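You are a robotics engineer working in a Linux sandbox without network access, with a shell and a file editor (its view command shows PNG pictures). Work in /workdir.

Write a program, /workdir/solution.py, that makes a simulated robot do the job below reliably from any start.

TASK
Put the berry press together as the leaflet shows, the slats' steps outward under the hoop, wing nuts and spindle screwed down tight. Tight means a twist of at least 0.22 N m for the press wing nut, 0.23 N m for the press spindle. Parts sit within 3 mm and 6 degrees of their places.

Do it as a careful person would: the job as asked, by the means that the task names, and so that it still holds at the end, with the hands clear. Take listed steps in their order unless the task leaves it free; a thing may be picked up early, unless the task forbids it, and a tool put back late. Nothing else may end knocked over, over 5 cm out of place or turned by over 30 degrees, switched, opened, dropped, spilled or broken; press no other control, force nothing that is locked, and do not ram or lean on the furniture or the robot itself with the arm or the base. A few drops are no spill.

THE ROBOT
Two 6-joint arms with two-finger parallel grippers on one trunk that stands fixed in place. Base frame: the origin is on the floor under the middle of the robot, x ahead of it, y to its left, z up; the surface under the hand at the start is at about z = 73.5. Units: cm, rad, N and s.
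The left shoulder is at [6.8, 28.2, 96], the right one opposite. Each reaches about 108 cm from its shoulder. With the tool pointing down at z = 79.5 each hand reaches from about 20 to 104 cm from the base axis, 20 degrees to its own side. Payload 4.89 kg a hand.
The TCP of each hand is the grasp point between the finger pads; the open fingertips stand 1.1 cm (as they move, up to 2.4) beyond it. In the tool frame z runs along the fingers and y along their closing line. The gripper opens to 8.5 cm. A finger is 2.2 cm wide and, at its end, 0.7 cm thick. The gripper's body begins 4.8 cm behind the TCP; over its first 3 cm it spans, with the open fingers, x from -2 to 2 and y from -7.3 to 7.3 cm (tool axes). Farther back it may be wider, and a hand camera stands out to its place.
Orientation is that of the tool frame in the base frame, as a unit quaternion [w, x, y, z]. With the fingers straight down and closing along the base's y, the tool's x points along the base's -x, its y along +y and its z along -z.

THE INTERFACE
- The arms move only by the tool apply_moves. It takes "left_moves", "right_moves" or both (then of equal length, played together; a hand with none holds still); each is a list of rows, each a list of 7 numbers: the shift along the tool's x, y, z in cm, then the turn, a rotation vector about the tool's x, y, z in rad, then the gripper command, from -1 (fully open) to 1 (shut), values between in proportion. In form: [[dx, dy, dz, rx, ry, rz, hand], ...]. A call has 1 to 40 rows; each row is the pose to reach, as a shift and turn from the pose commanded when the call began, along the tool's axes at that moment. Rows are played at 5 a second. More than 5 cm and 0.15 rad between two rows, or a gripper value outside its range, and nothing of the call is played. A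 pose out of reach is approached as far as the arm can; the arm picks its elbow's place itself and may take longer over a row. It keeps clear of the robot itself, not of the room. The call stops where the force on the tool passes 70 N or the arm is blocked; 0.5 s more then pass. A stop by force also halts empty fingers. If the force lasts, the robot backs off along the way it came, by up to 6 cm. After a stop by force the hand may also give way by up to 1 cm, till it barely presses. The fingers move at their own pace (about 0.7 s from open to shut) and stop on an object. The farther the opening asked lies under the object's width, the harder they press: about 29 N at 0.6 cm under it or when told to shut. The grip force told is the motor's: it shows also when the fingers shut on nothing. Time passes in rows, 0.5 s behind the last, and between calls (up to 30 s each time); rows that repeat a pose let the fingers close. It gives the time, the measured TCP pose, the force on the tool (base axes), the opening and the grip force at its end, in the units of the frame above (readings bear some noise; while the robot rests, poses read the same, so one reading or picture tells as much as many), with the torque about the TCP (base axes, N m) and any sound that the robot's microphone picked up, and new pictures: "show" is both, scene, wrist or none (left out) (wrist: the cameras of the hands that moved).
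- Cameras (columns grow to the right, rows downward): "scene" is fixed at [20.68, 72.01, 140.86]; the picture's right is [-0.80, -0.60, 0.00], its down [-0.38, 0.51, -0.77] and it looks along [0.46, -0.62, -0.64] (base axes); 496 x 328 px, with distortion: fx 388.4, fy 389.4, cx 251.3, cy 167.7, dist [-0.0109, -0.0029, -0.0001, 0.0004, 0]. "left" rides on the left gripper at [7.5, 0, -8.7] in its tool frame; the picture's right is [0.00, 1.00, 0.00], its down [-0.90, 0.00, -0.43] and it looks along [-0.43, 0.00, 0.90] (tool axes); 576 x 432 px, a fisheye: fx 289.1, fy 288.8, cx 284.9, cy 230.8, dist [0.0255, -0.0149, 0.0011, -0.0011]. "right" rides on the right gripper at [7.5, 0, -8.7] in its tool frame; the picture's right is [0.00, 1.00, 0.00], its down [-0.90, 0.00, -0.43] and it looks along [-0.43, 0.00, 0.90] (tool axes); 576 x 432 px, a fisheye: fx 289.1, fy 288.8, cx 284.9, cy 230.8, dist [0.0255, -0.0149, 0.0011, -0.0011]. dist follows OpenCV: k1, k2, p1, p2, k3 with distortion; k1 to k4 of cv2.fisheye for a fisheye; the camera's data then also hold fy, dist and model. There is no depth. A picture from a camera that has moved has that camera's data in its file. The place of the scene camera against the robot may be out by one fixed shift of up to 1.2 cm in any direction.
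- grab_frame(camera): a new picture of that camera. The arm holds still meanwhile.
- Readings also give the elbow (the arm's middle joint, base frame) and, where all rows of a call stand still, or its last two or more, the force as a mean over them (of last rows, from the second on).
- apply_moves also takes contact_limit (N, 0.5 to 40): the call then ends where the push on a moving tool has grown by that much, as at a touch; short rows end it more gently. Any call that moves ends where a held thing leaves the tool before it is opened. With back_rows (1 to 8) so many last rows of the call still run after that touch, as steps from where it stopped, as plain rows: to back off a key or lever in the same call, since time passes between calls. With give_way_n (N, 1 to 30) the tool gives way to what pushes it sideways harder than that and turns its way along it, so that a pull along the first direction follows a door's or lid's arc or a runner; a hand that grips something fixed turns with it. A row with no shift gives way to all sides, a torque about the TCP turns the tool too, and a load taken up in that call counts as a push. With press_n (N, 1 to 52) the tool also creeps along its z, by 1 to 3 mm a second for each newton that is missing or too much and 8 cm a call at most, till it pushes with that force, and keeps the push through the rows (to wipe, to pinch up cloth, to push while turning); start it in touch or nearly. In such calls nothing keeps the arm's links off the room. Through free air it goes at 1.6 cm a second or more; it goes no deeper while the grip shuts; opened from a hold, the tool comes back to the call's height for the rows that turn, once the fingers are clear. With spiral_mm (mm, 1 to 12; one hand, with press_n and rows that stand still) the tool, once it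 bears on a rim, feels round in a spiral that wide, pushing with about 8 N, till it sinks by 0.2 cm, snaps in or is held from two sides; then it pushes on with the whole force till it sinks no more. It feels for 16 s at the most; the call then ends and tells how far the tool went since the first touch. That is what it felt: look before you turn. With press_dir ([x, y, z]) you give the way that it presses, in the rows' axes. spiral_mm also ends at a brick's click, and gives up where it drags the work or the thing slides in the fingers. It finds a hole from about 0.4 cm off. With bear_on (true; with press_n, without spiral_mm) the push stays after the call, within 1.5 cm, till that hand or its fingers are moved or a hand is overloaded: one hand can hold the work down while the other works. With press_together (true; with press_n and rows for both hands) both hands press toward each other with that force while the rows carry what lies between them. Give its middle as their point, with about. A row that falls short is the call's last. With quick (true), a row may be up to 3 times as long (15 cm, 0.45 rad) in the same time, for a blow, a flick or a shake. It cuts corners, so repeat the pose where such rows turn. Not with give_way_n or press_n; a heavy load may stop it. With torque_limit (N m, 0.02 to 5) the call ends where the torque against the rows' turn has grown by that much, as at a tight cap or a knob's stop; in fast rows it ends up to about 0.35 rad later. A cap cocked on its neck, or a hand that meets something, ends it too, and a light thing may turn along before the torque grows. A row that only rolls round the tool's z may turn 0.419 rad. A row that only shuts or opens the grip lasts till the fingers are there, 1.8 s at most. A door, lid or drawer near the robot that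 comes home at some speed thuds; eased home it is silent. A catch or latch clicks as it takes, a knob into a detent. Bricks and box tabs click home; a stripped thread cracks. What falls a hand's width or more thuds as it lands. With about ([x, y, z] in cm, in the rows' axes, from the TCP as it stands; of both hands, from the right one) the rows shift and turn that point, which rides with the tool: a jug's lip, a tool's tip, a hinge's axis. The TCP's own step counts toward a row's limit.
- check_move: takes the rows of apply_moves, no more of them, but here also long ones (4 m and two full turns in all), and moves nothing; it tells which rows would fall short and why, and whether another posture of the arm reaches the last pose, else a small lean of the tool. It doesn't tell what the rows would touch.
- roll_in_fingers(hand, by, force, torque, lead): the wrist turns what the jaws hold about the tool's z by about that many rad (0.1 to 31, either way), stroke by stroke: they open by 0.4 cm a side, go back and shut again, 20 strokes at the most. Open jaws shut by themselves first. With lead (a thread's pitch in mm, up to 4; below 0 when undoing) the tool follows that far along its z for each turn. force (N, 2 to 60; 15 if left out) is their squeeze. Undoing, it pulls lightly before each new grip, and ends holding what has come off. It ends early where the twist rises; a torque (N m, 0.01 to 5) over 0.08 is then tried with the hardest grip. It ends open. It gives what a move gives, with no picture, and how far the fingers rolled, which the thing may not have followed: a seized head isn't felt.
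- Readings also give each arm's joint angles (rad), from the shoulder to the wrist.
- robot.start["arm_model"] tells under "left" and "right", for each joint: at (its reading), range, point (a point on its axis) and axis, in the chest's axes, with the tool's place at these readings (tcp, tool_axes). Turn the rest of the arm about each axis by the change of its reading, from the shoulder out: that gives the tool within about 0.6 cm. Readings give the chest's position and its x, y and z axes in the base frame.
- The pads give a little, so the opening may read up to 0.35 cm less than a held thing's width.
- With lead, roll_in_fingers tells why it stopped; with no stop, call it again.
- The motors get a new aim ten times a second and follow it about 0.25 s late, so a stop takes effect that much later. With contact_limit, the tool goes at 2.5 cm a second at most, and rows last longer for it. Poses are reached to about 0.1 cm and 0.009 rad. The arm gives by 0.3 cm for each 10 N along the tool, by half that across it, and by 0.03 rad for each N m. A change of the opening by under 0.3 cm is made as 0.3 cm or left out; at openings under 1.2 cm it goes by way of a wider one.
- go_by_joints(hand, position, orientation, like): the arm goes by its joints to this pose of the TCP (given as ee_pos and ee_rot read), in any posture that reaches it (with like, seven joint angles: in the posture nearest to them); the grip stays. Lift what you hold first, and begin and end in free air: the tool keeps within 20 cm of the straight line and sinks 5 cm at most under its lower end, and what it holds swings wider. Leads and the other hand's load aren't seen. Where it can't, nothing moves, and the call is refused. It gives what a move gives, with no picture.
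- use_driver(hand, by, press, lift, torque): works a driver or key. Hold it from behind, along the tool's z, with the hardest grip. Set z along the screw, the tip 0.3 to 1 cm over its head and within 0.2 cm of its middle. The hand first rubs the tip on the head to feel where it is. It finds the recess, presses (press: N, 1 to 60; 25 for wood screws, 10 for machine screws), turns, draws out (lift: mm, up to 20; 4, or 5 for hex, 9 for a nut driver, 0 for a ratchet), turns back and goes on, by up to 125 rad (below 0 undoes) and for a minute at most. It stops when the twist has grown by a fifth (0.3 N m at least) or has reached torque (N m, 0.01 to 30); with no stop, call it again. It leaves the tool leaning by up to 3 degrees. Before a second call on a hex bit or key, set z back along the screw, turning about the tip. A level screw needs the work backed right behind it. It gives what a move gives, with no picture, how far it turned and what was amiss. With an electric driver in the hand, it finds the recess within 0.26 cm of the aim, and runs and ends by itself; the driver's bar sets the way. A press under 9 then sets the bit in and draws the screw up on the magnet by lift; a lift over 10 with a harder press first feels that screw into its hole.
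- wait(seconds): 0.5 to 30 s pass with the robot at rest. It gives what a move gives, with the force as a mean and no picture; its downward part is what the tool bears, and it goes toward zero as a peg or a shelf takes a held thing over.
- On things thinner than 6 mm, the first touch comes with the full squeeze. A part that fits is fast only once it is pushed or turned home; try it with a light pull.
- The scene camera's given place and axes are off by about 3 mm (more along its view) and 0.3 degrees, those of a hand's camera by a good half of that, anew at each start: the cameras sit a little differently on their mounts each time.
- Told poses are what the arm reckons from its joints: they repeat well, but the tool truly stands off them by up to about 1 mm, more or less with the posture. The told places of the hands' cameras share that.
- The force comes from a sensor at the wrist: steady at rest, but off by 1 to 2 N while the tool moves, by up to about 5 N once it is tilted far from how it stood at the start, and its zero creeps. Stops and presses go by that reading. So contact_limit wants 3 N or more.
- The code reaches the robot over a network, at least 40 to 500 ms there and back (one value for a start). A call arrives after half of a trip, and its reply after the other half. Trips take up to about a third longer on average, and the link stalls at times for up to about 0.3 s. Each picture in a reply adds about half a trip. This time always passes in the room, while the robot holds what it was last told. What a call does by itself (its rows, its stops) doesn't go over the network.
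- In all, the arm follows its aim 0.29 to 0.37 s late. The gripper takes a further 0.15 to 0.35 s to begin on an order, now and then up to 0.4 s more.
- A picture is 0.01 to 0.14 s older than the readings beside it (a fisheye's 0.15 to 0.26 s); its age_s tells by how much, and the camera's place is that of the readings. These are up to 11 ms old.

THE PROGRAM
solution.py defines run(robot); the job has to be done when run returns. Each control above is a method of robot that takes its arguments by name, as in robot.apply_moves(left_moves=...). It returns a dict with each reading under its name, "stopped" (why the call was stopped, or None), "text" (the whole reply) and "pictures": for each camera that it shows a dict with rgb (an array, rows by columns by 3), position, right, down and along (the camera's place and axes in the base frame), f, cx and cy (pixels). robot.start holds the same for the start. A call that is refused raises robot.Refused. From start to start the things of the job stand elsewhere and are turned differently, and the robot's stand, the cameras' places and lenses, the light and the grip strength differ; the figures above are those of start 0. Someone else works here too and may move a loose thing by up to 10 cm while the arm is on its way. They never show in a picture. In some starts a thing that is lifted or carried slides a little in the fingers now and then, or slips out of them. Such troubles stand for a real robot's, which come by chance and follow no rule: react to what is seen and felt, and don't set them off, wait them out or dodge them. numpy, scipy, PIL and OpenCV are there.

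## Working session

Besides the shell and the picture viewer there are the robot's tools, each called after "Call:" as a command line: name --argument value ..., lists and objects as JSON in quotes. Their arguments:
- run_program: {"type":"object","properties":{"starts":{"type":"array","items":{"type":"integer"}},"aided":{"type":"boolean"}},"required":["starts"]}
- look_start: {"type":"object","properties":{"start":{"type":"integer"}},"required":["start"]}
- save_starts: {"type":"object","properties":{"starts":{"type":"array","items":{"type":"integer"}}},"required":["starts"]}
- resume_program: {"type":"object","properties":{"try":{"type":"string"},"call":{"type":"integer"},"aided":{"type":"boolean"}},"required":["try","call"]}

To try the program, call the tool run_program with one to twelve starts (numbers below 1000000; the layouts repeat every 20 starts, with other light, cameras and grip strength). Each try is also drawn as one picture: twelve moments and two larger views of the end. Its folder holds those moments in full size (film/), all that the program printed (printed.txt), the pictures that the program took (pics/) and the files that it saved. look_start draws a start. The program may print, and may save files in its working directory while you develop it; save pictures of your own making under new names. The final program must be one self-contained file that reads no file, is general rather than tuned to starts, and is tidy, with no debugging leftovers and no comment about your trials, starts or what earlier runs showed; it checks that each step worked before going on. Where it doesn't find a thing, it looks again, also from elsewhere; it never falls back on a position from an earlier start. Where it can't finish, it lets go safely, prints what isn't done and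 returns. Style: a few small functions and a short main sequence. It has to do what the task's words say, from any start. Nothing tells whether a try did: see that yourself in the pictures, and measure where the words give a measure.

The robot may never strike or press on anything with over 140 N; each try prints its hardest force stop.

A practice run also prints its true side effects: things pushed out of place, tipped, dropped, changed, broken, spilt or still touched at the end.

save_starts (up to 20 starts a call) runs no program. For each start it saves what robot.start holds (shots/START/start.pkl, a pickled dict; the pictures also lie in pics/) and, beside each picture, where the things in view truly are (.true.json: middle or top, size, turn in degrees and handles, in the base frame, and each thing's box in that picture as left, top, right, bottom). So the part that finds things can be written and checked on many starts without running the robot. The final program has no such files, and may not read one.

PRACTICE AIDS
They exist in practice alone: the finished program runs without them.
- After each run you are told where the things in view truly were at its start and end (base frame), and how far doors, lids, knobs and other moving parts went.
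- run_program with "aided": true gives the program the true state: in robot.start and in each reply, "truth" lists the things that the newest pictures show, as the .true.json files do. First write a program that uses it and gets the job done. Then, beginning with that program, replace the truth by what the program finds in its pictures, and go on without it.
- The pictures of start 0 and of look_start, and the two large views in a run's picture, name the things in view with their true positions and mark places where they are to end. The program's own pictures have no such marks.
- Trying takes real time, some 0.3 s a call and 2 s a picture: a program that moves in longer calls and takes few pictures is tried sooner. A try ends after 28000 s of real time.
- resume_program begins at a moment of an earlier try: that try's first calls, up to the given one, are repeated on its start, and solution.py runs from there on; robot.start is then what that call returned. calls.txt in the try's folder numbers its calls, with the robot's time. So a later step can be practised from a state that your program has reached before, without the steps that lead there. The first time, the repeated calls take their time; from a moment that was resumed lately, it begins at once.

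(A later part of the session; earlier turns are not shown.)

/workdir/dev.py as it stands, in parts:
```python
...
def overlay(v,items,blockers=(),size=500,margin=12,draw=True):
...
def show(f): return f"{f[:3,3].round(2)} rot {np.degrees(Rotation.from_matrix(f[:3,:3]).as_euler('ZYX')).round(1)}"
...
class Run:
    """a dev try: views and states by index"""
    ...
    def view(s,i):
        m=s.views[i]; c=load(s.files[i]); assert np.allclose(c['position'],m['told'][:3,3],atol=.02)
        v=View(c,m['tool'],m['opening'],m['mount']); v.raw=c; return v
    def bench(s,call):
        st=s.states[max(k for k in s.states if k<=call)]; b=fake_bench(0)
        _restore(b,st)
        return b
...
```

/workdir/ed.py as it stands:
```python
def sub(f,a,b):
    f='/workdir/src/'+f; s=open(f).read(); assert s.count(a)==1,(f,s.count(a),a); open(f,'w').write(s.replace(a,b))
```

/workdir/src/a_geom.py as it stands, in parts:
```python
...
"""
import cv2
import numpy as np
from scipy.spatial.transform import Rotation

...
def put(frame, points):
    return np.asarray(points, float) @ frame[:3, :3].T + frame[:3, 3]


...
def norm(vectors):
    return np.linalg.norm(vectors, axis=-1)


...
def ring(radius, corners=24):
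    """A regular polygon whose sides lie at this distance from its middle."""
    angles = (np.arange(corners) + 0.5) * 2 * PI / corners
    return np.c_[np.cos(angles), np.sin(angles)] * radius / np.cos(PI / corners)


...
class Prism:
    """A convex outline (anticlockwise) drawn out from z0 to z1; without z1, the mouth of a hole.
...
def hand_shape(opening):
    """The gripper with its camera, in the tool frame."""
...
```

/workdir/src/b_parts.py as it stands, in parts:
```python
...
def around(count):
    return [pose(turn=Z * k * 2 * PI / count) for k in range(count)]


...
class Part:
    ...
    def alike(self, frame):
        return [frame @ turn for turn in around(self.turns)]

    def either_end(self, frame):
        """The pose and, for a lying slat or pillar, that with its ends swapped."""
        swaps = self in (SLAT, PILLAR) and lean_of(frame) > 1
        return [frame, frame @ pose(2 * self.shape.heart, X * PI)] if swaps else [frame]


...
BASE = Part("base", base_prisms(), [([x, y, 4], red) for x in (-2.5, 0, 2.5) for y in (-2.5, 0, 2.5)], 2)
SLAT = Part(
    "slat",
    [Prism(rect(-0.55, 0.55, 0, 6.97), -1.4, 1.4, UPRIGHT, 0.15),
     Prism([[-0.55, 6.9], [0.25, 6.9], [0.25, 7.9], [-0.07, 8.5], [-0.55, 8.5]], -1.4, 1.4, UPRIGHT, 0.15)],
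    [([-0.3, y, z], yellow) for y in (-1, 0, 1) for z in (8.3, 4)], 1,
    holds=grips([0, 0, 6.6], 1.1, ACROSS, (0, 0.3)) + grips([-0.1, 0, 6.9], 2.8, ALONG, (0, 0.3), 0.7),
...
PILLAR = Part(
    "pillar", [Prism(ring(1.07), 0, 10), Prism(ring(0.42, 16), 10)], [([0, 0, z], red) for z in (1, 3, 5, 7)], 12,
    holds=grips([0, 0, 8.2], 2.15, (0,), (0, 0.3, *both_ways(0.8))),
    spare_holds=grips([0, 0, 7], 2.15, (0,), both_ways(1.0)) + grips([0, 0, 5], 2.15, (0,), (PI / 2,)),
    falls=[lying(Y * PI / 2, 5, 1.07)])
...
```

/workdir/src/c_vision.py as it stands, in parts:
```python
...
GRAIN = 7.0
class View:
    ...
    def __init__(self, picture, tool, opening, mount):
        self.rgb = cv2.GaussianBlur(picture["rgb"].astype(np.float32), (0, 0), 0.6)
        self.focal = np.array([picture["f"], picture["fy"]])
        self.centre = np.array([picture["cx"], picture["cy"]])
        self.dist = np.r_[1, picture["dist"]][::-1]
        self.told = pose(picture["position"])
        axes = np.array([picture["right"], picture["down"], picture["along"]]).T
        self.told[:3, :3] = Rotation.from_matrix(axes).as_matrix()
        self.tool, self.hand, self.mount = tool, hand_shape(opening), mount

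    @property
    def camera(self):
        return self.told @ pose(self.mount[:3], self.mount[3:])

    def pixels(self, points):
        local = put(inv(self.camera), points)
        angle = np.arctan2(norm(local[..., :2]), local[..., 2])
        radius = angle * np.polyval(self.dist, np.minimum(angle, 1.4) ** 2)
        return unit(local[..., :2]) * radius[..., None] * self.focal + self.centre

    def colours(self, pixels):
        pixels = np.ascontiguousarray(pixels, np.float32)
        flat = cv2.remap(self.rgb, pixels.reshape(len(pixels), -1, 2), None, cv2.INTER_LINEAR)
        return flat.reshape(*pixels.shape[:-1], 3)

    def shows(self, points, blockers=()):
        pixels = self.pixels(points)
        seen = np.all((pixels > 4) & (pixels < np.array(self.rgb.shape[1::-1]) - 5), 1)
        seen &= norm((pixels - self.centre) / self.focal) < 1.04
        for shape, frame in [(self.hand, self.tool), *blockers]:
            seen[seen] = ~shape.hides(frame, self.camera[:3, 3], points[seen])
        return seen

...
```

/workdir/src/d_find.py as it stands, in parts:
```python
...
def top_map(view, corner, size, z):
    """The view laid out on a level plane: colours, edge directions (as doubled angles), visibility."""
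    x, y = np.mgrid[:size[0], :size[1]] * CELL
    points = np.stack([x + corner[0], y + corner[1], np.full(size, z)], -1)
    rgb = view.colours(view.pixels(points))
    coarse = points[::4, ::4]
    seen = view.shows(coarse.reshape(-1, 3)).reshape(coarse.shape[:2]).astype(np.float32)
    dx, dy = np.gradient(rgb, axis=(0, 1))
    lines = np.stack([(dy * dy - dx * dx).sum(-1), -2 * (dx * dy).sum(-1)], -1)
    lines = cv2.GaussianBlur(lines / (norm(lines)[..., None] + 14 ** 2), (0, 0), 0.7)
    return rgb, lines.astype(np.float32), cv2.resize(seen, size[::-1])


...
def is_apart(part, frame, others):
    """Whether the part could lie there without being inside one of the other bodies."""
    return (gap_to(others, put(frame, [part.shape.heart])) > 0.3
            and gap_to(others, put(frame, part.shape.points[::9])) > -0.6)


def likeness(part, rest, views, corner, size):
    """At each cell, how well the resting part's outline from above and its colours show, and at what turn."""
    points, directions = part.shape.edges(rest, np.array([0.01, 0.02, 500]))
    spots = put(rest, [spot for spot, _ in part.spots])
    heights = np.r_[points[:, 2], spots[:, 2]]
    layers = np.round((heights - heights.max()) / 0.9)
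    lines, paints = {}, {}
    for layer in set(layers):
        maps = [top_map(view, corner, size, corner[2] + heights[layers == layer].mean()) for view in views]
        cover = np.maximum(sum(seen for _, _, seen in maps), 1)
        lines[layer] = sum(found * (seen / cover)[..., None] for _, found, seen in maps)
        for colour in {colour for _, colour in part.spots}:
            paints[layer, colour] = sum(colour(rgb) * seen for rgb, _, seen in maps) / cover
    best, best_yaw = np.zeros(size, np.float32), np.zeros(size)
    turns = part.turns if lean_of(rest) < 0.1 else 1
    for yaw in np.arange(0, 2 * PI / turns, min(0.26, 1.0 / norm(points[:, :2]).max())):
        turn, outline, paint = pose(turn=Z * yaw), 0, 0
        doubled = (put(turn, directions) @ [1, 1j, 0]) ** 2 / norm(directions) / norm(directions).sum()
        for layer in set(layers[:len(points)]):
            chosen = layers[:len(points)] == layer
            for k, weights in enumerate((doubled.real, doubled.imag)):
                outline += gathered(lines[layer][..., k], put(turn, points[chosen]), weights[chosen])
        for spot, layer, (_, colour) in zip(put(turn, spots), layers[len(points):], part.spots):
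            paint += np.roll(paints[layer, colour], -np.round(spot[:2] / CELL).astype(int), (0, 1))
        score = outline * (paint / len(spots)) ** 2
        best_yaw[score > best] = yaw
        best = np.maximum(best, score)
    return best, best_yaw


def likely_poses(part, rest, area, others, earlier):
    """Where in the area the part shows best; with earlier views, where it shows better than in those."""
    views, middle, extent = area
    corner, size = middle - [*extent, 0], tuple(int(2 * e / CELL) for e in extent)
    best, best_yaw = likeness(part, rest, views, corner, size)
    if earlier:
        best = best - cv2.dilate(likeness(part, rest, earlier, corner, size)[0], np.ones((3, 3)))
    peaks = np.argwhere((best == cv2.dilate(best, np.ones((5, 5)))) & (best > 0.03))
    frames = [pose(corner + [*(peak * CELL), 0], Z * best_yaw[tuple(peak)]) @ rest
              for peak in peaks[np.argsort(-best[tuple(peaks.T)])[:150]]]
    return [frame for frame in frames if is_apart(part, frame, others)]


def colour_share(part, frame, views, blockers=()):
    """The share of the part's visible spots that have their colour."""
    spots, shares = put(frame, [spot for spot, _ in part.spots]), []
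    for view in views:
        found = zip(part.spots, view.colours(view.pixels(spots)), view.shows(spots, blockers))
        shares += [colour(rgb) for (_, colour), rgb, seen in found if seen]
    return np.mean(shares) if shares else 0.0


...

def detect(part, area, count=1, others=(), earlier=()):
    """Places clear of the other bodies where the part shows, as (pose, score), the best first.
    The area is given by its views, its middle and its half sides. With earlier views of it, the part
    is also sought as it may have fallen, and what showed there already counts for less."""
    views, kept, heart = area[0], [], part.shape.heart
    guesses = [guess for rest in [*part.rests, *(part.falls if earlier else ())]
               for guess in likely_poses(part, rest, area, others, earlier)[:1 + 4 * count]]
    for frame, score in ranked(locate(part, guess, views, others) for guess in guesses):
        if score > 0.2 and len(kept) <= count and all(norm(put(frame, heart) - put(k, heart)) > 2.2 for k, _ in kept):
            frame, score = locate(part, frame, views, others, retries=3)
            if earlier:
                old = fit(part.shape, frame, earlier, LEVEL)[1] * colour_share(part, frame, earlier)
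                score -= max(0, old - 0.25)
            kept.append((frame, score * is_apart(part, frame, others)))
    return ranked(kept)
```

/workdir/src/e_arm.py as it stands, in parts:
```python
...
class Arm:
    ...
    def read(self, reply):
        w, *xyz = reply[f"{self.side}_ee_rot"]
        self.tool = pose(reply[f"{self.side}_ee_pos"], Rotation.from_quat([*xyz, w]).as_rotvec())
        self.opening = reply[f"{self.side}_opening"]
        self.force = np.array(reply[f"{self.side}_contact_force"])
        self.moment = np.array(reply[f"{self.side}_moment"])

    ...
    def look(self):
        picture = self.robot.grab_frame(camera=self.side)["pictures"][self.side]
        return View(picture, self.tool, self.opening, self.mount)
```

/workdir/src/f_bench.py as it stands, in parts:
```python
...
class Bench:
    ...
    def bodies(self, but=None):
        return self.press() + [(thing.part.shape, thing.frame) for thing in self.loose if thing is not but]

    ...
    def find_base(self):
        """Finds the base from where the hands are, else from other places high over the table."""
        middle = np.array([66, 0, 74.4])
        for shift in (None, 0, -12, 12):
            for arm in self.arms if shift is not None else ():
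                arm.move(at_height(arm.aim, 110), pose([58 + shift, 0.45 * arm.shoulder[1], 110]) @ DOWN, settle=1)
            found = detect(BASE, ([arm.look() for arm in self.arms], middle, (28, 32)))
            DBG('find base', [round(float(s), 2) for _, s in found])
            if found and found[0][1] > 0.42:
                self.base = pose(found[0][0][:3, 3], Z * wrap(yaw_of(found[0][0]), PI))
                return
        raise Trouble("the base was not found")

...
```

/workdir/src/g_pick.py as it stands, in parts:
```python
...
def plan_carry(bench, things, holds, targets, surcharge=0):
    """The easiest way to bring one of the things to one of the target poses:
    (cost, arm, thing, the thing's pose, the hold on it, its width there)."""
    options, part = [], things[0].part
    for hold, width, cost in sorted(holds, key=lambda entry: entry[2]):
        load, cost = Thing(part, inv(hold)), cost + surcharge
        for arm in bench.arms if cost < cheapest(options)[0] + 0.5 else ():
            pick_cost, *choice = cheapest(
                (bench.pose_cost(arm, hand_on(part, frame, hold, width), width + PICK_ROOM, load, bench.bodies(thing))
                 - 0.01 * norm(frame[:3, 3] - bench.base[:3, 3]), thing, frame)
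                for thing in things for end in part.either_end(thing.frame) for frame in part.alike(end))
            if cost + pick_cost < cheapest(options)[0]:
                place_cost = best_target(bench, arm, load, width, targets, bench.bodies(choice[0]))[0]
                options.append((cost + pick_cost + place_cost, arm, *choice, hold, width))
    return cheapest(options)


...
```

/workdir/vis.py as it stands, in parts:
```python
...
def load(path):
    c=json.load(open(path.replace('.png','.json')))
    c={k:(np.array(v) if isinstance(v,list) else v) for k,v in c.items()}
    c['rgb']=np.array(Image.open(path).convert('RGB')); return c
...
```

```bash
cd /workdir; sed -n '100,117p;147,168p;189,192p;201,226p' runs/028_start6/log.txt | cut -c1-170
```

```text
c140 v48 PLAN slat 0.37 True left [0. 0. 8.15]r[-90. 0. 180.] 1.10
c144 v50 sight slat left [58.45 34.62 74.28]r[179.2 -0. 0.1] [-0.08 -0.1 0.]d[-0. 0.2 -0.5] 0.54
c147 v50 gripped [-0.11 0.03 0.02]d[-0.2 0. 0.] 1.12 [0.4 -0.4 0.6]
c149 v51 slip? [0.03 0.03 -0.03]d[-0.7 0.2 -0.2] 0.79
c149 v51 held [0.03 0.03 -0.03]d[-0.7 0.2 -0.2] 0.79 1.12
c151 v52 slip? [-0.13 0.05 -0.]d[-0.2 -0.5 0.1] 0.72
c151 v52 held [-0.01 0.03 -0.01]d[-0. 0. 0.] 0.67 1.12
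c151 v52 base [-0.06 0.06 -0.]d[0. -0. 0.] 0.75
c151 v52 miss [-0.04 -0.01 -12.47]d[-0.2 -0. 0.] lag [-0.04 0.02 0.02]d[0.2 0.1 0.]
c153 v53 slip? [0.29 0.04 0.1]d[-0.2 1.7 0.1] 0.66
c153 v53 held [0.29 0.04 0.1]d[-0.2 1.7 0.1] 0.66 1.08
c153 v53 base [0.03 -0.06 -0.]d[0. 0. 0.] 0.74
c153 v53 miss [0.26 -0.29 0.13]d[-1.3 -1. 0.2] lag [-0.06 -0.01 -0.03]d[-0.1 -0.1 -0.]
c155 v54 slip? [-0.33 -0.03 -0.04]d[0. -2.4 -0.2] 0.69
c155 v54 held [0. -0.03 0.]d[-0. 0. -0.] 0.66 1.08
c155 v54 base [-0.01 -0.01 -0.]d[0. 0. -0.] 0.70
c155 v54 miss [0.07 -0.02 -0.03]d[0. -0.3 0.1] lag [-0.01 0.04 0.03]d[-0. 0.3 -0.2]
c157 v54 lowered [-0.07 0.02 1.2]d[-0. 0.3 -0.1] [0.3 0.4 0.9] [-0.04 0.06 0.03]
c198 v61 PLAN slat 0.48 True left [0. 0. 8.15]r[-90. 0. 180.] 1.10
c202 v63 sight slat left [58.34 27.86 74.29]r[179.4 -0.1 0.] [-0.05 -0.06 0.]d[-0. 0.1 0.4] 0.60
c205 v63 gripped [0.04 0.03 -0.04]d[0.4 -0. -0.] 1.12 [0.4 0.3 0.8]
c207 v64 slip? [-0.11 -0.04 -0.05]d[0.1 -0.4 -0.2] 0.84
c207 v64 held [-0.11 -0.04 -0.05]d[0.1 -0.4 -0.2] 0.84 1.08
c209 v65 slip? [-0.04 0.02 0.01]d[-0.2 0.2 -0.] 0.79
c209 v65 held [-0.01 -0. -0.01]d[-0.1 -0. -0.] 0.75 1.08
c209 v65 base [-0.06 0.01 -0.]d[0. 0. -0.2] 0.75
c209 v65 miss [-0.1 0.05 -12.32]d[-0.2 0.4 -0.2] lag [-0. -0.04 -0.14]d[0.2 -0.3 0.]
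c211 v66 slip? [0.29 -0.03 -0.07]d[0.4 1.9 -0.] 0.75
c211 v66 held [0.29 -0.03 -0.07]d[0.4 1.9 -0.] 0.75 1.08
c211 v66 base [-0. -0.06 -0.]d[0. 0. -0.2] 0.70
c211 v66 miss [-0.03 -0.37 0.07]d[-2.1 0. -0.5] lag [0. 0.02 -0.14]d[0.2 -0.4 0.2]
c213 v67 slip? [0.26 -0.03 -0.03]d[0.3 1.4 -0.] 0.68
c213 v67 held [0.26 -0.03 -0.03]d[0.3 1.4 -0.] 0.68 1.08
c213 v67 base [0. 0.02 -0.]d[0. 0. -0.1] 0.70
c213 v67 miss [-0.09 -0.36 0.15]d[-1.7 0. -0.1] lag [0.06 0.08 -0.18]d[0.3 -0.3 -0.]
c215 v68 slip? [0.25 -0.02 0.]d[-0.1 1.9 -0.1] 0.70
c215 v68 held [0. -0.03 0.]d[-0. -0. -0.] 0.71 1.08
c215 v68 base [-0.03 -0.02 -0.]d[0. 0. -0.] 0.70
c215 v68 miss [-0.06 -0.11 0.16]d[-0.5 0.4 -0.2] lag [0.01 0.02 -0.16]d[0.5 -0.3 0.1]
c218 v68 lowered [0.07 0.09 1.31]d[0.5 -0.3 0.2] [-0.2 0.3 0.6] [-0.04 0.04 0.01]
c258 v68 TROUBLE the slat does not go into its place
c258 v68 set down slat 0.02 [42.9 1.08 74.28]r[-136.1 0. 0.]
c260 v68 lowered [0.03 0.07 0.17]d[0.1 -0. -0.] [-0.1 0.1 1.1] [-0.03 -0.01 0.02]
c268 v71 base [0.06 0.05 -0.]d[0. 0. 0.4] 0.75
c281 v77 survey beam [0.85, 0.23]
c281 v77 survey hoop [0.57]
c281 v77 survey plunger [0.81, 0.23]
c281 v77 survey pillar [0.88, 0.86, 0.26]
c281 v77 survey spindle [0.66, 0.27]
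c281 v77 survey wing nut [0.75, 0.69, 0.32]
c281 v77 survey slat [0.71, 0.71, 0.71]
c281 v77 at [-14.51 -8.15 0.01]r[-134.6 0.1 0.] 0.71
c281 v77 survey spindle's cup [0.77, 0.27, 0.0]
c281 v77 PLAN slat 0.43 True left [0. 0. 8.15]r[-90. 0. 180.] 1.10
c286 v79 sight slat left [43.39 0.89 74.3]r[-136.2 -0. -0.] [-0.02 0. 0.]d[-0. 0.1 -0.6] 0.74
c289 v79 gripped [-0.01 0.01 0.03]d[0.1 0.3 -0.] 1.12 [-0.1 0.6 0.9]
c291 v80 slip? [-0.06 -0.04 -0.02]d[-0. -0.3 -0.2] 0.81
c291 v80 held [-0.01 -0.04 -0.01]d[-0. -0. -0.] 0.79 1.12
c293 v81 slip? [-0.07 0.05 0.03]d[-0.3 -0.2 0.1] 0.79
c293 v81 held [-0.01 0.02 -0.01]d[-0. -0. 0.] 0.74 1.08
c293 v81 base [-0. -0.02 -0.]d[0. 0. -0.1] 0.78
c293 v81 miss [-0.03 0. -12.47]d[-0.1 -0.2 -0.4] lag [0.03 -0.02 0.01]d[0.1 0.2 0.3]
c295 v82 slip? [-0.09 0.02 0.04]d[0.1 -0.5 0.] 0.69
c295 v82 held [0. 0.03 0.]d[0. -0. 0.] 0.67 1.08
c295 v82 base [-0.02 -0.01 -0.]d[0. 0. -0.1] 0.69
c295 v82 miss [0.03 -0.04 -0.]d[-0.1 -0. -0.] lag [-0.08 0.02 0.01]d[0.1 0. -0.1]
c297 v82 lowered [-0.02 0.04 0.81]d[0.2 0.1 0.] [-0.2 0. 1.2] [-0.06 -0.02 0.]
c298 v82 lowered [-0.01 0.04 -0.09]d[0.2 0.2 0.] [-0.2 0.5 1.2] [-0.05 -0.04 0.]
c301 v83 base [-0. 0.02 -0.]d[0. 0. -0.1] 0.68
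c301 v83 placed 7 slat [-0.09 0.03 -0.07] 1.47 0.75 1.00
```

```bash
cd /workdir && cat > /tmp/t.py <<'EOF'
exec(open('dev.py').read())
r=Run('runs/028_start6'); ims=[]
b=r.bench(210); L=b.arms[0].load.frame
for i,c in ((65,210),(66,210),(66,212)):
    v=r.view(i); L=r.bench(c).arms[0].load.frame
    ims.append(overlay(v,[(SLAT.shape,v.tool@L)],b.bodies(),size=500,margin=50))
for i,c in ((65,210),(66,210),(67,210)):
    v=r.view(i); L=r.bench(c).arms[0].load.frame
    ims.append(overlay(v,[(SLAT.shape,v.tool@L)],b.bodies(),size=500,margin=50,draw=False))
cv2.imwrite('/tmp/a.png',np.vstack([np.hstack(ims[:3]),np.hstack(ims[3:])])[...,::-1])
EOF
python3 - < /tmp/t.py
```

```text
(no output)
```

View /tmp/a.png

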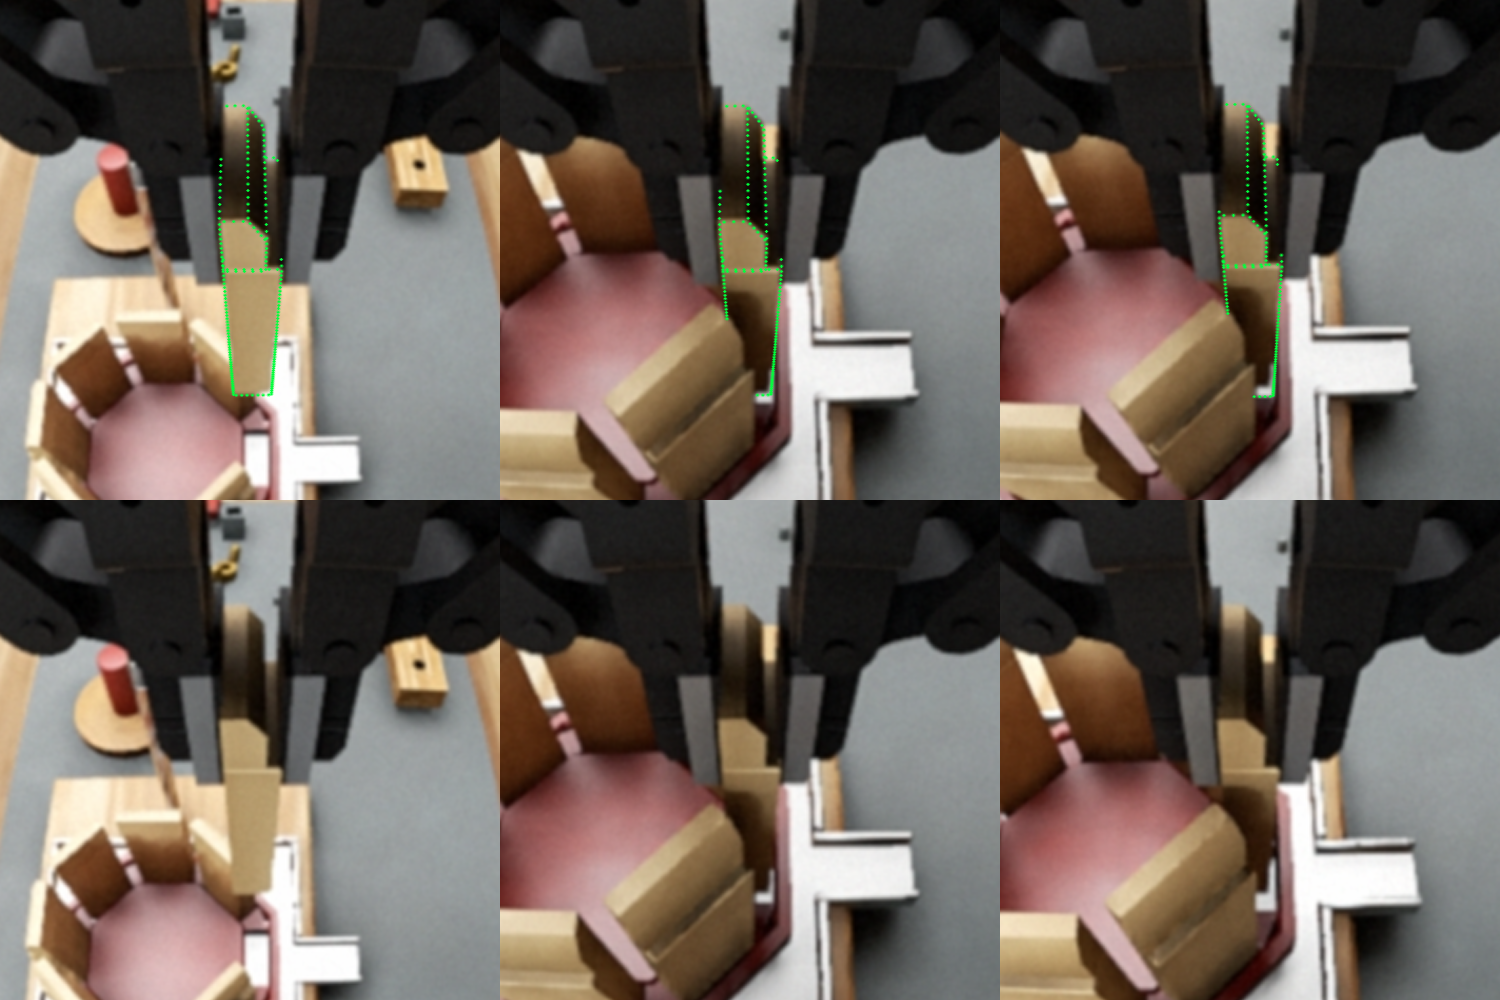

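```bash
cd /workdir && sed -n '257,2000p' runs/028_start6/log.txt | grep -v "slip?\|held\| base \|miss\|lowered\|placed\|survey [bhpw]\|survey spin" | cut -c1-150 | head -90
```

```text
c348 v101 survey slat [0.79, 0.76, 0.52, 0.51, 0.5]
c348 v101 at [-32.95 -34.06 2.82]r[-81.7 16.3 -104.3] 0.79
c348 v101 at [15.88 -5. 2.3]r[-134.6 -23.2 -102.7] 0.52
c348 v101 at [3.14 -3.21 4.]r[-37.1 0.1 0.1] 0.51
c348 v101 PLAN slat 8.62 False right [0. 0. 8.15]r[-90. 0. 180.] 1.10
c352 v103 sight slat right [61.18 5.39 78.28]r[-45.1 0.3 0.2] [0.04 -0.16 0.]d[0.1 0.1 -7.1] 0.45
c355 v103 gripped [0.01 -0.1 0.05]d[-0.3 -0.1 0.2] 1.51 [1.9 -2.2 1.2]
c377 v112 survey slat [0.68, 0.65, 0.59, 0.57, 0.49]
c377 v112 at [25.6 6.79 0.92]r[29. -5.6 97.4] 0.68
c377 v112 at [15.54 -5.85 1.85]r[-121. -18.1 -100.8] 0.65
c377 v112 at [-33.79 -19.33 1.59]r[179.8 72.4 179.9] 0.59
c377 v112 PLAN slat 12.75 False right [-0.54 -0. 8.33]r[180. 17.2 180.] 2.80
c381 v114 sight slat right [24.69 -9.73 77.45]r[1.3 -62.3 176.6] [-7.42 0.43 4.15]d[-4. -169.8 2.1] 0.19
c381 v114 TROUBLE the slat is not where it was
c401 v123 survey slat [0.56, 0.53, 0.53, 0.52, 0.48]
c401 v123 at [-12.71 -64.76 0.31]r[-89.5 -37.5 80.] 0.56
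c401 v123 at [20.33 7.97 -1.22]r[-178.5 -82. -52.6] 0.53
c401 v123 at [-26.48 -48.82 1.79]r[-106.3 85.4 -16.7] 0.53
c401 v123 PLAN slat 13.62 False right [-0.97 -0. 7.45]r[180. 40.1 180.] 2.80
c405 v125 sight slat right [30.55 -47.85 75.75]r[110. -81.1 160.3] [-0.25 -8.26 -0.32]d[176. -0.2 2.6] 0.45
c405 v125 PLAN slat 14.31 False right [0.97 0. 8.75]r[0. 40.1 180.] 2.80
c409 v127 sight slat right [30.56 -39.44 73.51]r[-28.9 84.3 60.8] [0.02 0. -1.]d[-0.3 177.2 -17.4] 0.46
c409 v127 PLAN slat 13.77 False right [-0.97 -0. 7.45]r[180. 40.1 180.] 2.80
c413 v129 sight slat right [30.64 -48.01 72.78]r[9.4 86.3 -80.4] [0.08 -8.57 -0.73]d[-13.4 3.4 178.8] 0.46
c413 v129 PLAN slat 14.70 False left [0. 1. 7.48]r[90. 40.1 180.] 1.10
c415 v129 TEXT ['left hand out of reach, approached as far as the arm can: row 28 (row 28: the arm would meet the other arm; short by 1.6 cm and 0.035
c417 v130 TEXT ['left hand out of reach, approached as far as the arm can: row 1 (row 1: the arm would meet the other arm; short by 2.7 cm and 0.035 r
c418 v131 sight slat left [44.01 -56.24 75.33]r[90.3 35.5 -87.3] [-0.31 -0.5 0.74]d[-176.9 11.9 15.9] 0.41
c418 v131 PLAN slat 15.70 False left [-1.22 -0. 7.17]r[180. 54.4 180.] 2.80
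c422 v133 sight slat left [30.68 -39.64 73.21]r[-153.1 -85.3 -117.] [0.04 8.37 0.43]d[-178.1 0.6 -12.1] 0.30
c422 v133 TROUBLE the slat is not where it was
c441 v142 survey slat [0.62, 0.56, 0.55, 0.53, 0.52]
c441 v142 at [-24.25 -24.24 0.9]r[173.5 -86.9 178.2] 0.62
c441 v142 at [-24.14 21.51 0.3]r[176.9 -80.5 -176.8] 0.56
c441 v142 at [-28.7 -3.35 1.41]r[-60. 0.1 81.6] 0.53
c441 v142 PLAN slat 13.39 False left [0.97 0. 7.45]r[0. 40.1 180.] 2.80
c446 v144 sight slat left [25.39 30.44 73.43]r[-30.4 80.3 -32.1] [-0.46 -0.35 0.24]d[173.6 2.2 27.2] 0.25
c446 v144 TROUBLE the slat is not where it was
c465 v153 survey slat [0.77, 0.63, 0.5, 0.45]
c465 v153 at [14.38 -4.88 2.54]r[-120.3 -17.2 -101.4] 0.77
c465 v153 at [-0.14 5.03 2.68]r[90.4 -8.1 0.9] 0.50
c465 v153 PLAN slat 21.69 False left [-0. -1. 8.78]r[90. -40.1 180.] 1.10
c470 v155 sight slat left [58.23 13.91 77.19]r[89. -5.4 -1.] [0.23 0.07 0.23]d[-2.8 -1.8 -0.7] 0.50
c473 v155 gripped [0.02 0.02 0.17]d[-0.3 -0.2 0.] 1.27 [-1.4 1.2 6.9]
c475 v156 set down slat 1.48 [42.9 1.08 74.28]r[43.9 0. 0.]
c479 v156 PLAN slat 7.85 False left [-0. 0. 8.15]r[90. 0. 180.] 1.10
c483 v158 sight slat left [42.79 1. 74.28]r[48.5 0.1 -0.] [-0.12 -0.08 0.]d[-0.1 0. 4.4] 0.00
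c483 v158 TROUBLE the slat is not where it was
c502 v167 survey slat [0.77, 0.77, 0.72, 0.72, 0.65]
c502 v167 at [-17.4 -13.92 0.5]r[1.7 -86.7 -86.8] 0.77
c502 v167 at [-15.81 -6.88 2.7]r[-145. 72.9 -173.] 0.72
c502 v167 at [3.38 4.51 4.8]r[-95.7 74.2 -135.7] 0.64
c502 v167 PLAN slat 15.76 False right [-0.97 0. 7.45]r[0. -40.1 180.] 2.80
c506 v169 sight slat right [42.32 2.2 77.27]r[-143.1 71.1 -171.1] [-7.07 -3.65 2.78]d[-45.1 -32.3 -170.4] 0.63
c506 v169 PLAN slat 15.49 False right [-0.97 0. 7.45]r[0. -40.1 180.] 2.80
c510 v171 sight slat right [42.36 2.23 77.25]r[-138.3 70.7 -166.6] [-7.1 -3.7 2.71]d[45.6 37.3 170.1] 0.63
c510 v171 PLAN slat 15.54 False right [-0.97 0. 7.45]r[0. -40.1 180.] 2.80
c514 v173 sight slat right [42.33 2.21 77.29]r[-141.3 70.8 -169.4] [-7.16 -3.74 2.77]d[-45.3 -38.3 -169.9] 0.65
c514 v173 PLAN slat 15.54 False right [-0.97 0. 7.45]r[0. -40.1 180.] 2.80
c518 v175 sight slat right [42.31 2.18 77.3]r[-140.3 70.9 -168.5] [-7.16 -3.74 2.76]d[-45.8 -37.4 -169.9] 0.73
c518 v175 PLAN slat 15.67 False right [-0.97 0. 7.45]r[0. -40.1 180.] 2.80
c522 v177 sight slat right [42.31 2.2 77.29]r[-137.9 70.5 -166.2] [-7.13 -3.71 2.72]d[45. 39. 169.8] 0.57
c522 v177 PLAN slat 15.69 False right [-0.97 0. 7.45]r[0. -40.1 180.] 2.80
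c526 v179 sight slat right [42.32 2.21 77.27]r[-138.3 70.5 -166.5] [-7.12 -3.7 2.74]d[44.7 40.2 169.6] 0.69
c526 v179 TROUBLE no hand gets a good hold of the slat
c546 v188 survey slat [0.67, 0.65, 0.64, 0.64, 0.63]
c546 v188 at [-17.35 -13.69 0.79]r[-133.9 84.9 131.2] 0.67
c546 v188 at [3.4 4.5 4.77]r[-95.9 74.2 -135.9] 0.64
c546 v188 at [-15.72 -6.9 2.86]r[-148.2 72.3 -177.1] 0.63
c546 v188 PLAN slat 15.61 False right [-0.97 0. 7.45]r[0. -40.1 180.] 2.80
c550 v190 sight slat right [42.33 2.2 77.27]r[-138.7 70.6 -167.] [-7.06 -3.75 2.71]d[46. 33.8 170.5] 0.58
c550 v190 PLAN slat 15.76 False right [-0.97 0. 7.45]r[0. -40.1 180.] 2.80
c554 v192 sight slat right [42.32 2.2 77.29]r[-139.3 70.6 -167.6] [-7.14 -3.71 2.78]d[-45.2 -39.3 -169.7] 0.72
c554 v192 PLAN slat 15.72 False right [-0.97 0. 7.45]r[0. -40.1 180.] 2.80
c558 v194 sight slat right [42.32 2.21 77.29]r[-137.8 70.4 -166.1] [-7.13 -3.72 2.76]d[45.1 39.8 169.6] 0.68
c558 v194 PLAN slat 15.76 False right [-0.97 0. 7.45]r[0. -40.1 180.] 2.80
c562 v196 sight slat right [42.34 2.2 77.3]r[-140.8 70.7 -169.] [-7.11 -3.72 2.79]d[-45.5 -39.1 -169.6] 0.61
c562 v196 PLAN slat 15.69 False right [-0.97 0. 7.45]r[0. -40.1 180.] 2.80
c566 v198 sight slat right [42.31 2.19 77.34]r[-136.6 70.3 -165.] [-7.15 -3.73 2.8]d[45.1 39.6 169.6] 0.65
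c566 v198 PLAN slat 15.88 False right [-0.97 0. 7.45]r[0. -40.1 180.] 2.80
c570 v200 sight slat right [42.33 2.21 77.29]r[-140.8 70.7 -169.] [-7.11 -3.7 2.71]d[-45.1 -39.7 -169.7] 0.64
c570 v200 TROUBLE no hand gets a good hold of the slat
c590 v209 survey slat [0.74, 0.73, 0.73, 0.65, 0.65]
c590 v209 at [-17.37 -13.58 0.77]r[93.4 -88.2 -178.2] 0.74
c590 v209 at [-15.74 -7.03 2.97]r[-145.4 72. -174.3] 0.73
c590 v209 at [3.4 4.54 4.71]r[-97.6 75. -137.5] 0.62
c590 v209 PLAN slat 17.33 False right [-1.22 0. 7.17]r[0. -54.4 180.] 2.80
c594 v211 sight slat right [42.27 2.19 77.32]r[-138.1 70.4 -166.4] [-7.09 -3.61 2.7]d[-45.7 -35.6 -170.4] 0.69
c594 v211 PLAN slat 15.74 False right [-0.97 0. 7.45]r[0. -40.1 180.] 2.80
c598 v213 sight slat right [42.34 2.22 77.29]r[-141.8 70.8 -169.9] [-7.06 -3.68 2.74]d[-45.8 -38.5 -169.8] 0.63
```

```bash
cd /workdir/runs && for d in */; do grep -B3 -i "left the\|no longer\|slipped\|lost" $d/calls_log.txt 2>/dev/null | cut -c1-75,120-260 | sed "s|^|${d} |"; done | head -40; grep -h "TROUBLE\|  *at \| at \[\|PLAN\|set down\|sight" 028_start19/log.txt | tail -32 | cut -c1-150
```

```text
005_start0/ c66 t169.4 apply_moves left n2 {} p[75.09, 39.17, 85.64] q1.307 f[0.7, 0.1,
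005_start0/ c67 t171.9 apply_moves left n9 {'contact_limit': 6} p[75.11, 39.17, 82.39] 1] o2.91 g0.0 
005_start0/ c68 t173.5 apply_moves left n3 {} p[75.09, 39.18, 82.4] q1.326 f[-1.7, -0.4
005_start0/ c69 t175.2 apply_moves left n5 {} p[75.15, 39.26, 85.91] q1.304 f[0.1, 0.3,d in row 5 (left hand): the held thing left the tool; the comman
009_start0/ c240 t482.9 apply_moves right n1 {} p[74.43, -32.53, 87.35] q-0.354 f[-0.3, 
009_start0/ c241 t485.4 apply_moves right n9 {'contact_limit': 6} p[74.4, -32.53, 84.140.0] o3.95 g0.1 
009_start0/ c242 t487.2 apply_moves right n3 {} p[74.4, -32.53, 84.14] q-0.353 f[-0.8, 
009_start0/ c243 t488.7 apply_moves right n5 {} p[74.41, -32.53, 87.62] q-0.353 f[-0.9,3 stopped in row 5 (right hand): the held thing left the tool; the comma
012_start0/ c243 t488.9 apply_moves right n5 {} p[74.42, -32.53, 87.67] q-0.353 f[-0.9,.9 
012_start0/ c245 t492.1 apply_moves right n21 {} p[70.93, -8.47, 101.55] q-0.396 f[-0.4stopped in row 12 (right hand): the held thing left the tool; the comm
013_start0/ c251 t493.3 apply_moves right n1 {} p[74.39, -32.57, 102.6] q-0.353 f[-0.3,.4 
013_start0/ c253 t494.3 apply_moves right n1 {} p[74.42, -28.53, 102.63] q-0.293 f[0.0,
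013_start0/ c255 t495.4 apply_moves right n1 {} p[74.4, -24.52, 102.6] q-0.236 f[-0.4,  
013_start0/ c257 t496.9 apply_moves right n2 {} p[74.37, -32.5, 102.7] q-0.353 f[-0.5, stopped in row 2 (right hand): the held thing left the tool; the comma
019_start0/ c471 t914.3 apply_moves right n8 {'contact_limit': 6} p[57.94, -30.23, 77.1 0.09] o4.37 g0.0 
019_start0/ c472 t916.1 apply_moves right n3 {} p[57.94, -30.23, 77.2] q-0.888 f[-1.1, 
019_start0/ c473 t917.8 apply_moves right n5 {} p[57.91, -30.23, 80.65] q-0.888 f[-1.5,8 
019_start0/ c475 t920.4 apply_moves right n24 {} p[59.55, -22.85, 95.49] q-0.75 f[-1.0,stopped in row 9 (right hand): the held thing left the tool; the comma
021_start6/ c175 t397.5 apply_moves right n7 {'contact_limit': 6} p[61.87, -9.2, 80.84]02] o3.89 g0.0 
021_start6/ c176 t399.5 apply_moves right n3 {} p[61.86, -9.2, 80.83] q0.049 f[-0.4, -0
021_start6/ c177 t401.2 apply_moves right n5 {} p[61.84, -9.2, 84.35] q0.049 f[-0.3, -0
021_start6/ c179 t403.5 apply_moves right n14 {} p[61.57, -8.14, 98.22] q0.051 f[-0.9, opped in row 6 (right hand): the held thing left the tool; the comma
028_start19/ c568 t1441.7 apply_moves right n6 {'contact_limit': 6} p[74.37, -27.0, 77.0 0.02] o3.56 g0.0 
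028_start19/ c569 t1443.8 apply_moves right n3 {} p[74.37, -27.0, 77.02] q-1.484 f[-0.2,
028_start19/ c570 t1446.4 apply_moves right n9 {'contact_limit': 7} p[74.36, -26.99, 80.2, 0.0] o1.8 g42.7 
028_start19/ c572 t1448.8 apply_moves right n18 {} p[74.32, -26.75, 94.89] q-1.525 f[-0..5 stopped in row 6 (right hand): the held thing left the tool; the comma
028_start19/ --
028_start19/ c689 t1746.3 apply_moves right n8 {'contact_limit': 6} p[65.23, -53.62, 76.0.18] o4.29 g0.3 
028_start19/ c690 t1748.2 apply_moves right n3 {} p[65.23, -53.61, 76.61] q-1.621 f[-2.2 
028_start19/ c691 t1750.8 apply_moves right n9 {'contact_limit': 7} p[65.19, -53.6, 80.0 0.17] o2.55 g43.1 
028_start19/ c693 t1753.0 apply_moves right n23 {} p[65.2, -53.53, 94.97] q-1.621 f[-2.4 stopped in row 5 (right hand): the held thing left the tool; the comma
c315 v103 TROUBLE the slat is not where it was
c335 v112 at [-13.44 7.92 0.01]r[-45.1 -0. 0.] 0.73
c335 v112 PLAN slat 0.42 True right [0. 0. 8.15]r[-90. 0. 180.] 1.10
c339 v114 sight slat right [59.16 -1.43 74.26]r[-46.8 -0.2 0.1] [0.02 0.01 0.]d[-0.1 -0.1 0.3] 0.72
c359 v120 PLAN hoop 1.03 True right [6.9 -0. 2.6]r[180. 0. 180.] 1.20
c363 v122 sight hoop right [56.25 1.67 74.36]r[179.2 0.1 -0.1] [-0.11 0.05 0.04]d[0.4 0.3 -0.4] 0.55
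c390 v128 PLAN plunger -0.20 True left [0. 0. 6.52]r[0. 0. 180.] 2.10
c395 v130 sight plunger left [53.47 -16.85 74.25]r[136. 0. 0.] [0.13 -0.25 -0.]d[-0. 0. -1.1] 0.75
c410 v134 PLAN pillar 0.55 True right [0. 0. 9.72]r[0. 0. 180.] 2.15
c415 v136 sight pillar right [78. -49.08 74.24]r[156.5 -0. 0.] [0.04 -0.02 0.]d[0. 0. 2.7] 0.86
c430 v140 PLAN pillar 0.61 True right [0. 0. 9.72]r[0. 0. 180.] 2.15
c434 v142 sight pillar right [78.25 -42.05 74.25]r[-173.5 -0. 0.] [0.06 -0. 0.]d[-0. 0. 3.1] 0.86
c449 v146 PLAN beam -0.23 True right [0. 0. 2.55]r[0. 0. 180.] 3.40
c453 v148 sight beam right [56.63 -42.14 75.05]r[96.1 0. -0.7] [0.14 -0.05 0.01]d[0.2 -2.6 -0.] 0.87
c468 v152 PLAN wing nut 1.39 True right [0. 0. 2.78]r[0. 0. 180.] 1.80
c472 v154 sight wing nut right [69.03 -36.8 74.25]r[-130.4 0. 0.] [0.07 0.02 0.]d[0. -0. 0.5] 0.74
c562 v158 PLAN wing nut 10.47 True right [0. 0. 2.78]r[0. 0. 180.] 1.80
c566 v160 sight wing nut right [74.44 -26.99 74.25]r[-94.4 -0. -0.] [-0.01 0.03 0.]d[0. 0. 0.1] 0.75
c572 v161 TROUBLE the wing nut slipped out of the fingers
c594 v170 at [3.65 -17.03 0.]r[49.9 -0. 0.] 0.74
c594 v170 PLAN wing nut 10.07 True right [0. 0. 2.78]r[0. 0. 180.] 1.80
c598 v172 sight wing nut right [74.29 -27. 74.25]r[-135.8 0. -0.] [0.01 0.07 0.]d[0. -0. -0.5] 0.74
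c683 v176 PLAN spindle 15.32 False right [0. 1.56 5.82]r[90. 51.6 180.] 2.50
c687 v178 sight spindle right [64.3 -59.25 74.82]r[171.7 -1.9 88.1] [0.1 -0.06 -0.04]d[-0.6 0.8 0.5] 0.65
c692 v179 set down spindle 3.20 [72.2 -9.83 86.75]r[130.1 0. -0.]
c693 v179 TROUBLE the spindle slipped out of the fingers
c715 v188 at [-4.98 -50.15 -0.39]r[163.7 -5.5 77.7] 0.70
c715 v188 PLAN spindle 14.78 False right [0. -1.56 5.82]r[-90. 51.6 180.] 2.50
c719 v190 sight spindle right [62.6 -59.3 73.62]r[-21.5 3.8 -74.4] [0.01 -0.02 -0.23]d[2.4 -2.8 -0.2] 0.60
c724 v191 set down spindle 2.79 [72.14 -9.8 86.75]r[-50.3 0. 0.]
c757 v193 PLAN spindle -0.05 True right [0. 0. 8.84]r[0. 0. 180.] 1.60
c761 v195 sight spindle right [72.15 -9.88 86.9]r[137.6 -0.3 0.5] [0.01 -0.08 0.15]d[-0.2 0.6 8.2] 0.54
```

```bash
cd /workdir && cp -r src /tmp/src_028 && cat > /tmp/e.py <<'EOF'
exec(open('/workdir/ed.py').read())
# --- vision: novelty
sub('a_geom.py','import cv2\nimport numpy as np\n','import copy\n\nimport cv2\nimport numpy as np\n')
sub('c_vision.py','''        self.tool, self.hand, self.mount = tool, hand_shape(opening), mount

''','''        self.tool, self.hand, self.mount = tool, hand_shape(opening), mount
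        self.earlier, self.gain = None, 1.0

    def since(self, earlier):
        """This view, set against an earlier one from the same place."""
        view = copy.copy(self)
        view.earlier, view.gain = earlier, np.median((self.rgb + 1) / (earlier.rgb + 1), (0, 1))
        return view

''')
sub('c_vision.py','''    def shows(self, points, blockers=()):
''','''    def novelty(self, points):
        """From 0 to 1, how surely each point looks different than in the earlier view; without one, 1."""
        if self.earlier is None:
            return np.ones(points.shape[:-1], np.float32)
        now, then = (view.colours(view.pixels(points)) for view in (self, self.earlier))
        return np.clip(norm(now - self.gain * then) / (1.5 * GRAIN) - 1, 0, 1)

    def shows(self, points, blockers=()):
''')
sub('d_find.py','''    """The view laid out on a level plane: colours, edge directions (as doubled angles), visibility."""''',
 '''    """The view laid out on a level plane: colours, novelty, edge directions (as doubled angles), visibility."""''')
sub('d_find.py','return rgb, lines.astype(np.float32), cv2.resize(seen, size[::-1])','return rgb, view.novelty(points), lines.astype(np.float32), cv2.resize(seen, size[::-1])')
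sub('d_find.py','''        cover = np.maximum(sum(seen for _, _, seen in maps), 1)
        lines[layer] = sum(found * (seen / cover)[..., None] for _, found, seen in maps)
''','''        cover = np.maximum(sum(seen for *_, seen in maps), 1)
        lines[layer] = sum(found * (seen / cover)[..., None] for *_, found, seen in maps)
''')
sub('d_find.py','sum(colour(rgb) * seen for rgb, _, seen in maps) / cover','sum(colour(rgb) * new * seen for rgb, new, _, seen in maps) / cover')
sub('d_find.py','''def likely_poses(part, rest, area, others, earlier):
    """Where in the area the part shows best; with earlier views, where it shows better than in those."""
''','''def likely_poses(part, rest, area, others):
    """Where in the area the resting part shows best."""
''')
sub('d_find.py','''    if earlier:
        best = best - cv2.dilate(likeness(part, rest, earlier, corner, size)[0], np.ones((3, 3)))
''','')
sub('d_find.py','''    """The share of the part's visible spots that have their colour."""''','''    """The share of the part's visible spots that have their colour, and are new."""''')
sub('d_find.py','''        found = zip(part.spots, view.colours(view.pixels(spots)), view.shows(spots, blockers))
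        shares += [colour(rgb) for (_, colour), rgb, seen in found if seen]
''','''        found = zip(part.spots, view.colours(view.pixels(spots)), view.novelty(spots), view.shows(spots, blockers))
        shares += [colour(rgb) * new for (_, colour), rgb, new, seen in found if seen]
''')
s=open('/workdir/src/d_find.py').read()
s=s[:s.index('def detect(')]+'''def detect(part, rests, area, count=1, others=()):
    """Places clear of the other bodies where the part shows in one of these resting poses, as (pose, score),
    the best first. The area is given by its views, its middle and its half sides."""
    views, kept, heart = area[0], [], part.shape.heart
    guesses = [guess for rest in rests for guess in likely_poses(part, rest, area, others)[:1 + 4 * count]]
    for frame, score in ranked(locate(part, guess, views, others) for guess in guesses):
        if score > 0.2 and len(kept) <= count and all(norm(put(frame, heart) - put(k, heart)) > 2.2 for k, _ in kept):
            frame, score = locate(part, frame, views, others, retries=3)
            kept.append((frame, score * is_apart(part, frame, others)))
    return ranked(kept)


'''
open('/workdir/src/d_find.py','w').write(s)
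sub('b_parts.py','''[Prism(ring(1.07), 0, 10), Prism(ring(0.42, 16), 10)], [([0, 0, z], red) for z in (1, 3, 5, 7)], 12,''',
 '''[Prism(ring(1.07), 0, 10), Prism(ring(0.42, 16), 10)],
    [(put(turn, [0.6, 0, z]), red) for turn, z in zip(around(8), (1, 4, 7, 2, 5, 8, 3, 6))], 12,''')
sub('f_bench.py','detect(BASE, ([arm.look()','detect(BASE, BASE.rests, ([arm.look()')
sub('g_pick.py','''for thing in things for end in part.either_end(thing.frame) for frame in part.alike(end))''',
 '''for thing in things for end in (part.either_end(thing.frame) if part is PILLAR else [thing.frame])
                for frame in part.alike(end))''')
EOF
python3 /tmp/e.py; cat > /tmp/t.py <<'EOF'
exec(open('dev.py').read())
r=Run('runs/028_start6')
for i in range(10,19): print(i,r.views[i]['side'],r.views[i]['call'],show(r.views[i]['tool']))
ims=[r.view(i).raw['rgb'] for i in range(10,19)]
cv2.imwrite('/tmp/a.png',np.vstack([np.hstack(ims[k:k+3]) for k in (0,3,6)])[...,::-1])
EOF
python3 - < /tmp/t.py
```

```text
10 left 23 [58.08  8.86 99.22] rot [ 39.6   0.3 180. ]
11 left 25 [58.08  8.83 99.26] rot [159.8   0.  180. ]
12 left 27 [58.09  8.82 99.26] rot [-79.7   0.  179.8]
13 left 29 [49.41 29.   99.26] rot [-179.3    0.1 -180. ]
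14 left 31 [56.61 36.86 99.27] rot [-21.8  -0.1 179.9]
15 left 33 [64.69 45.76 99.27] rot [-163.    -0.1  180. ]
16 right 36 [ 48.64 -10.98  99.28] rot [-158.7    0.1 -179.9]
17 right 38 [ 55.51 -19.12  99.28] rot [ 41.8  -0.1 180. ]
18 right 40 [ 63.3  -28.24  99.29] rot [-179.7   -0.1  179.9]
```

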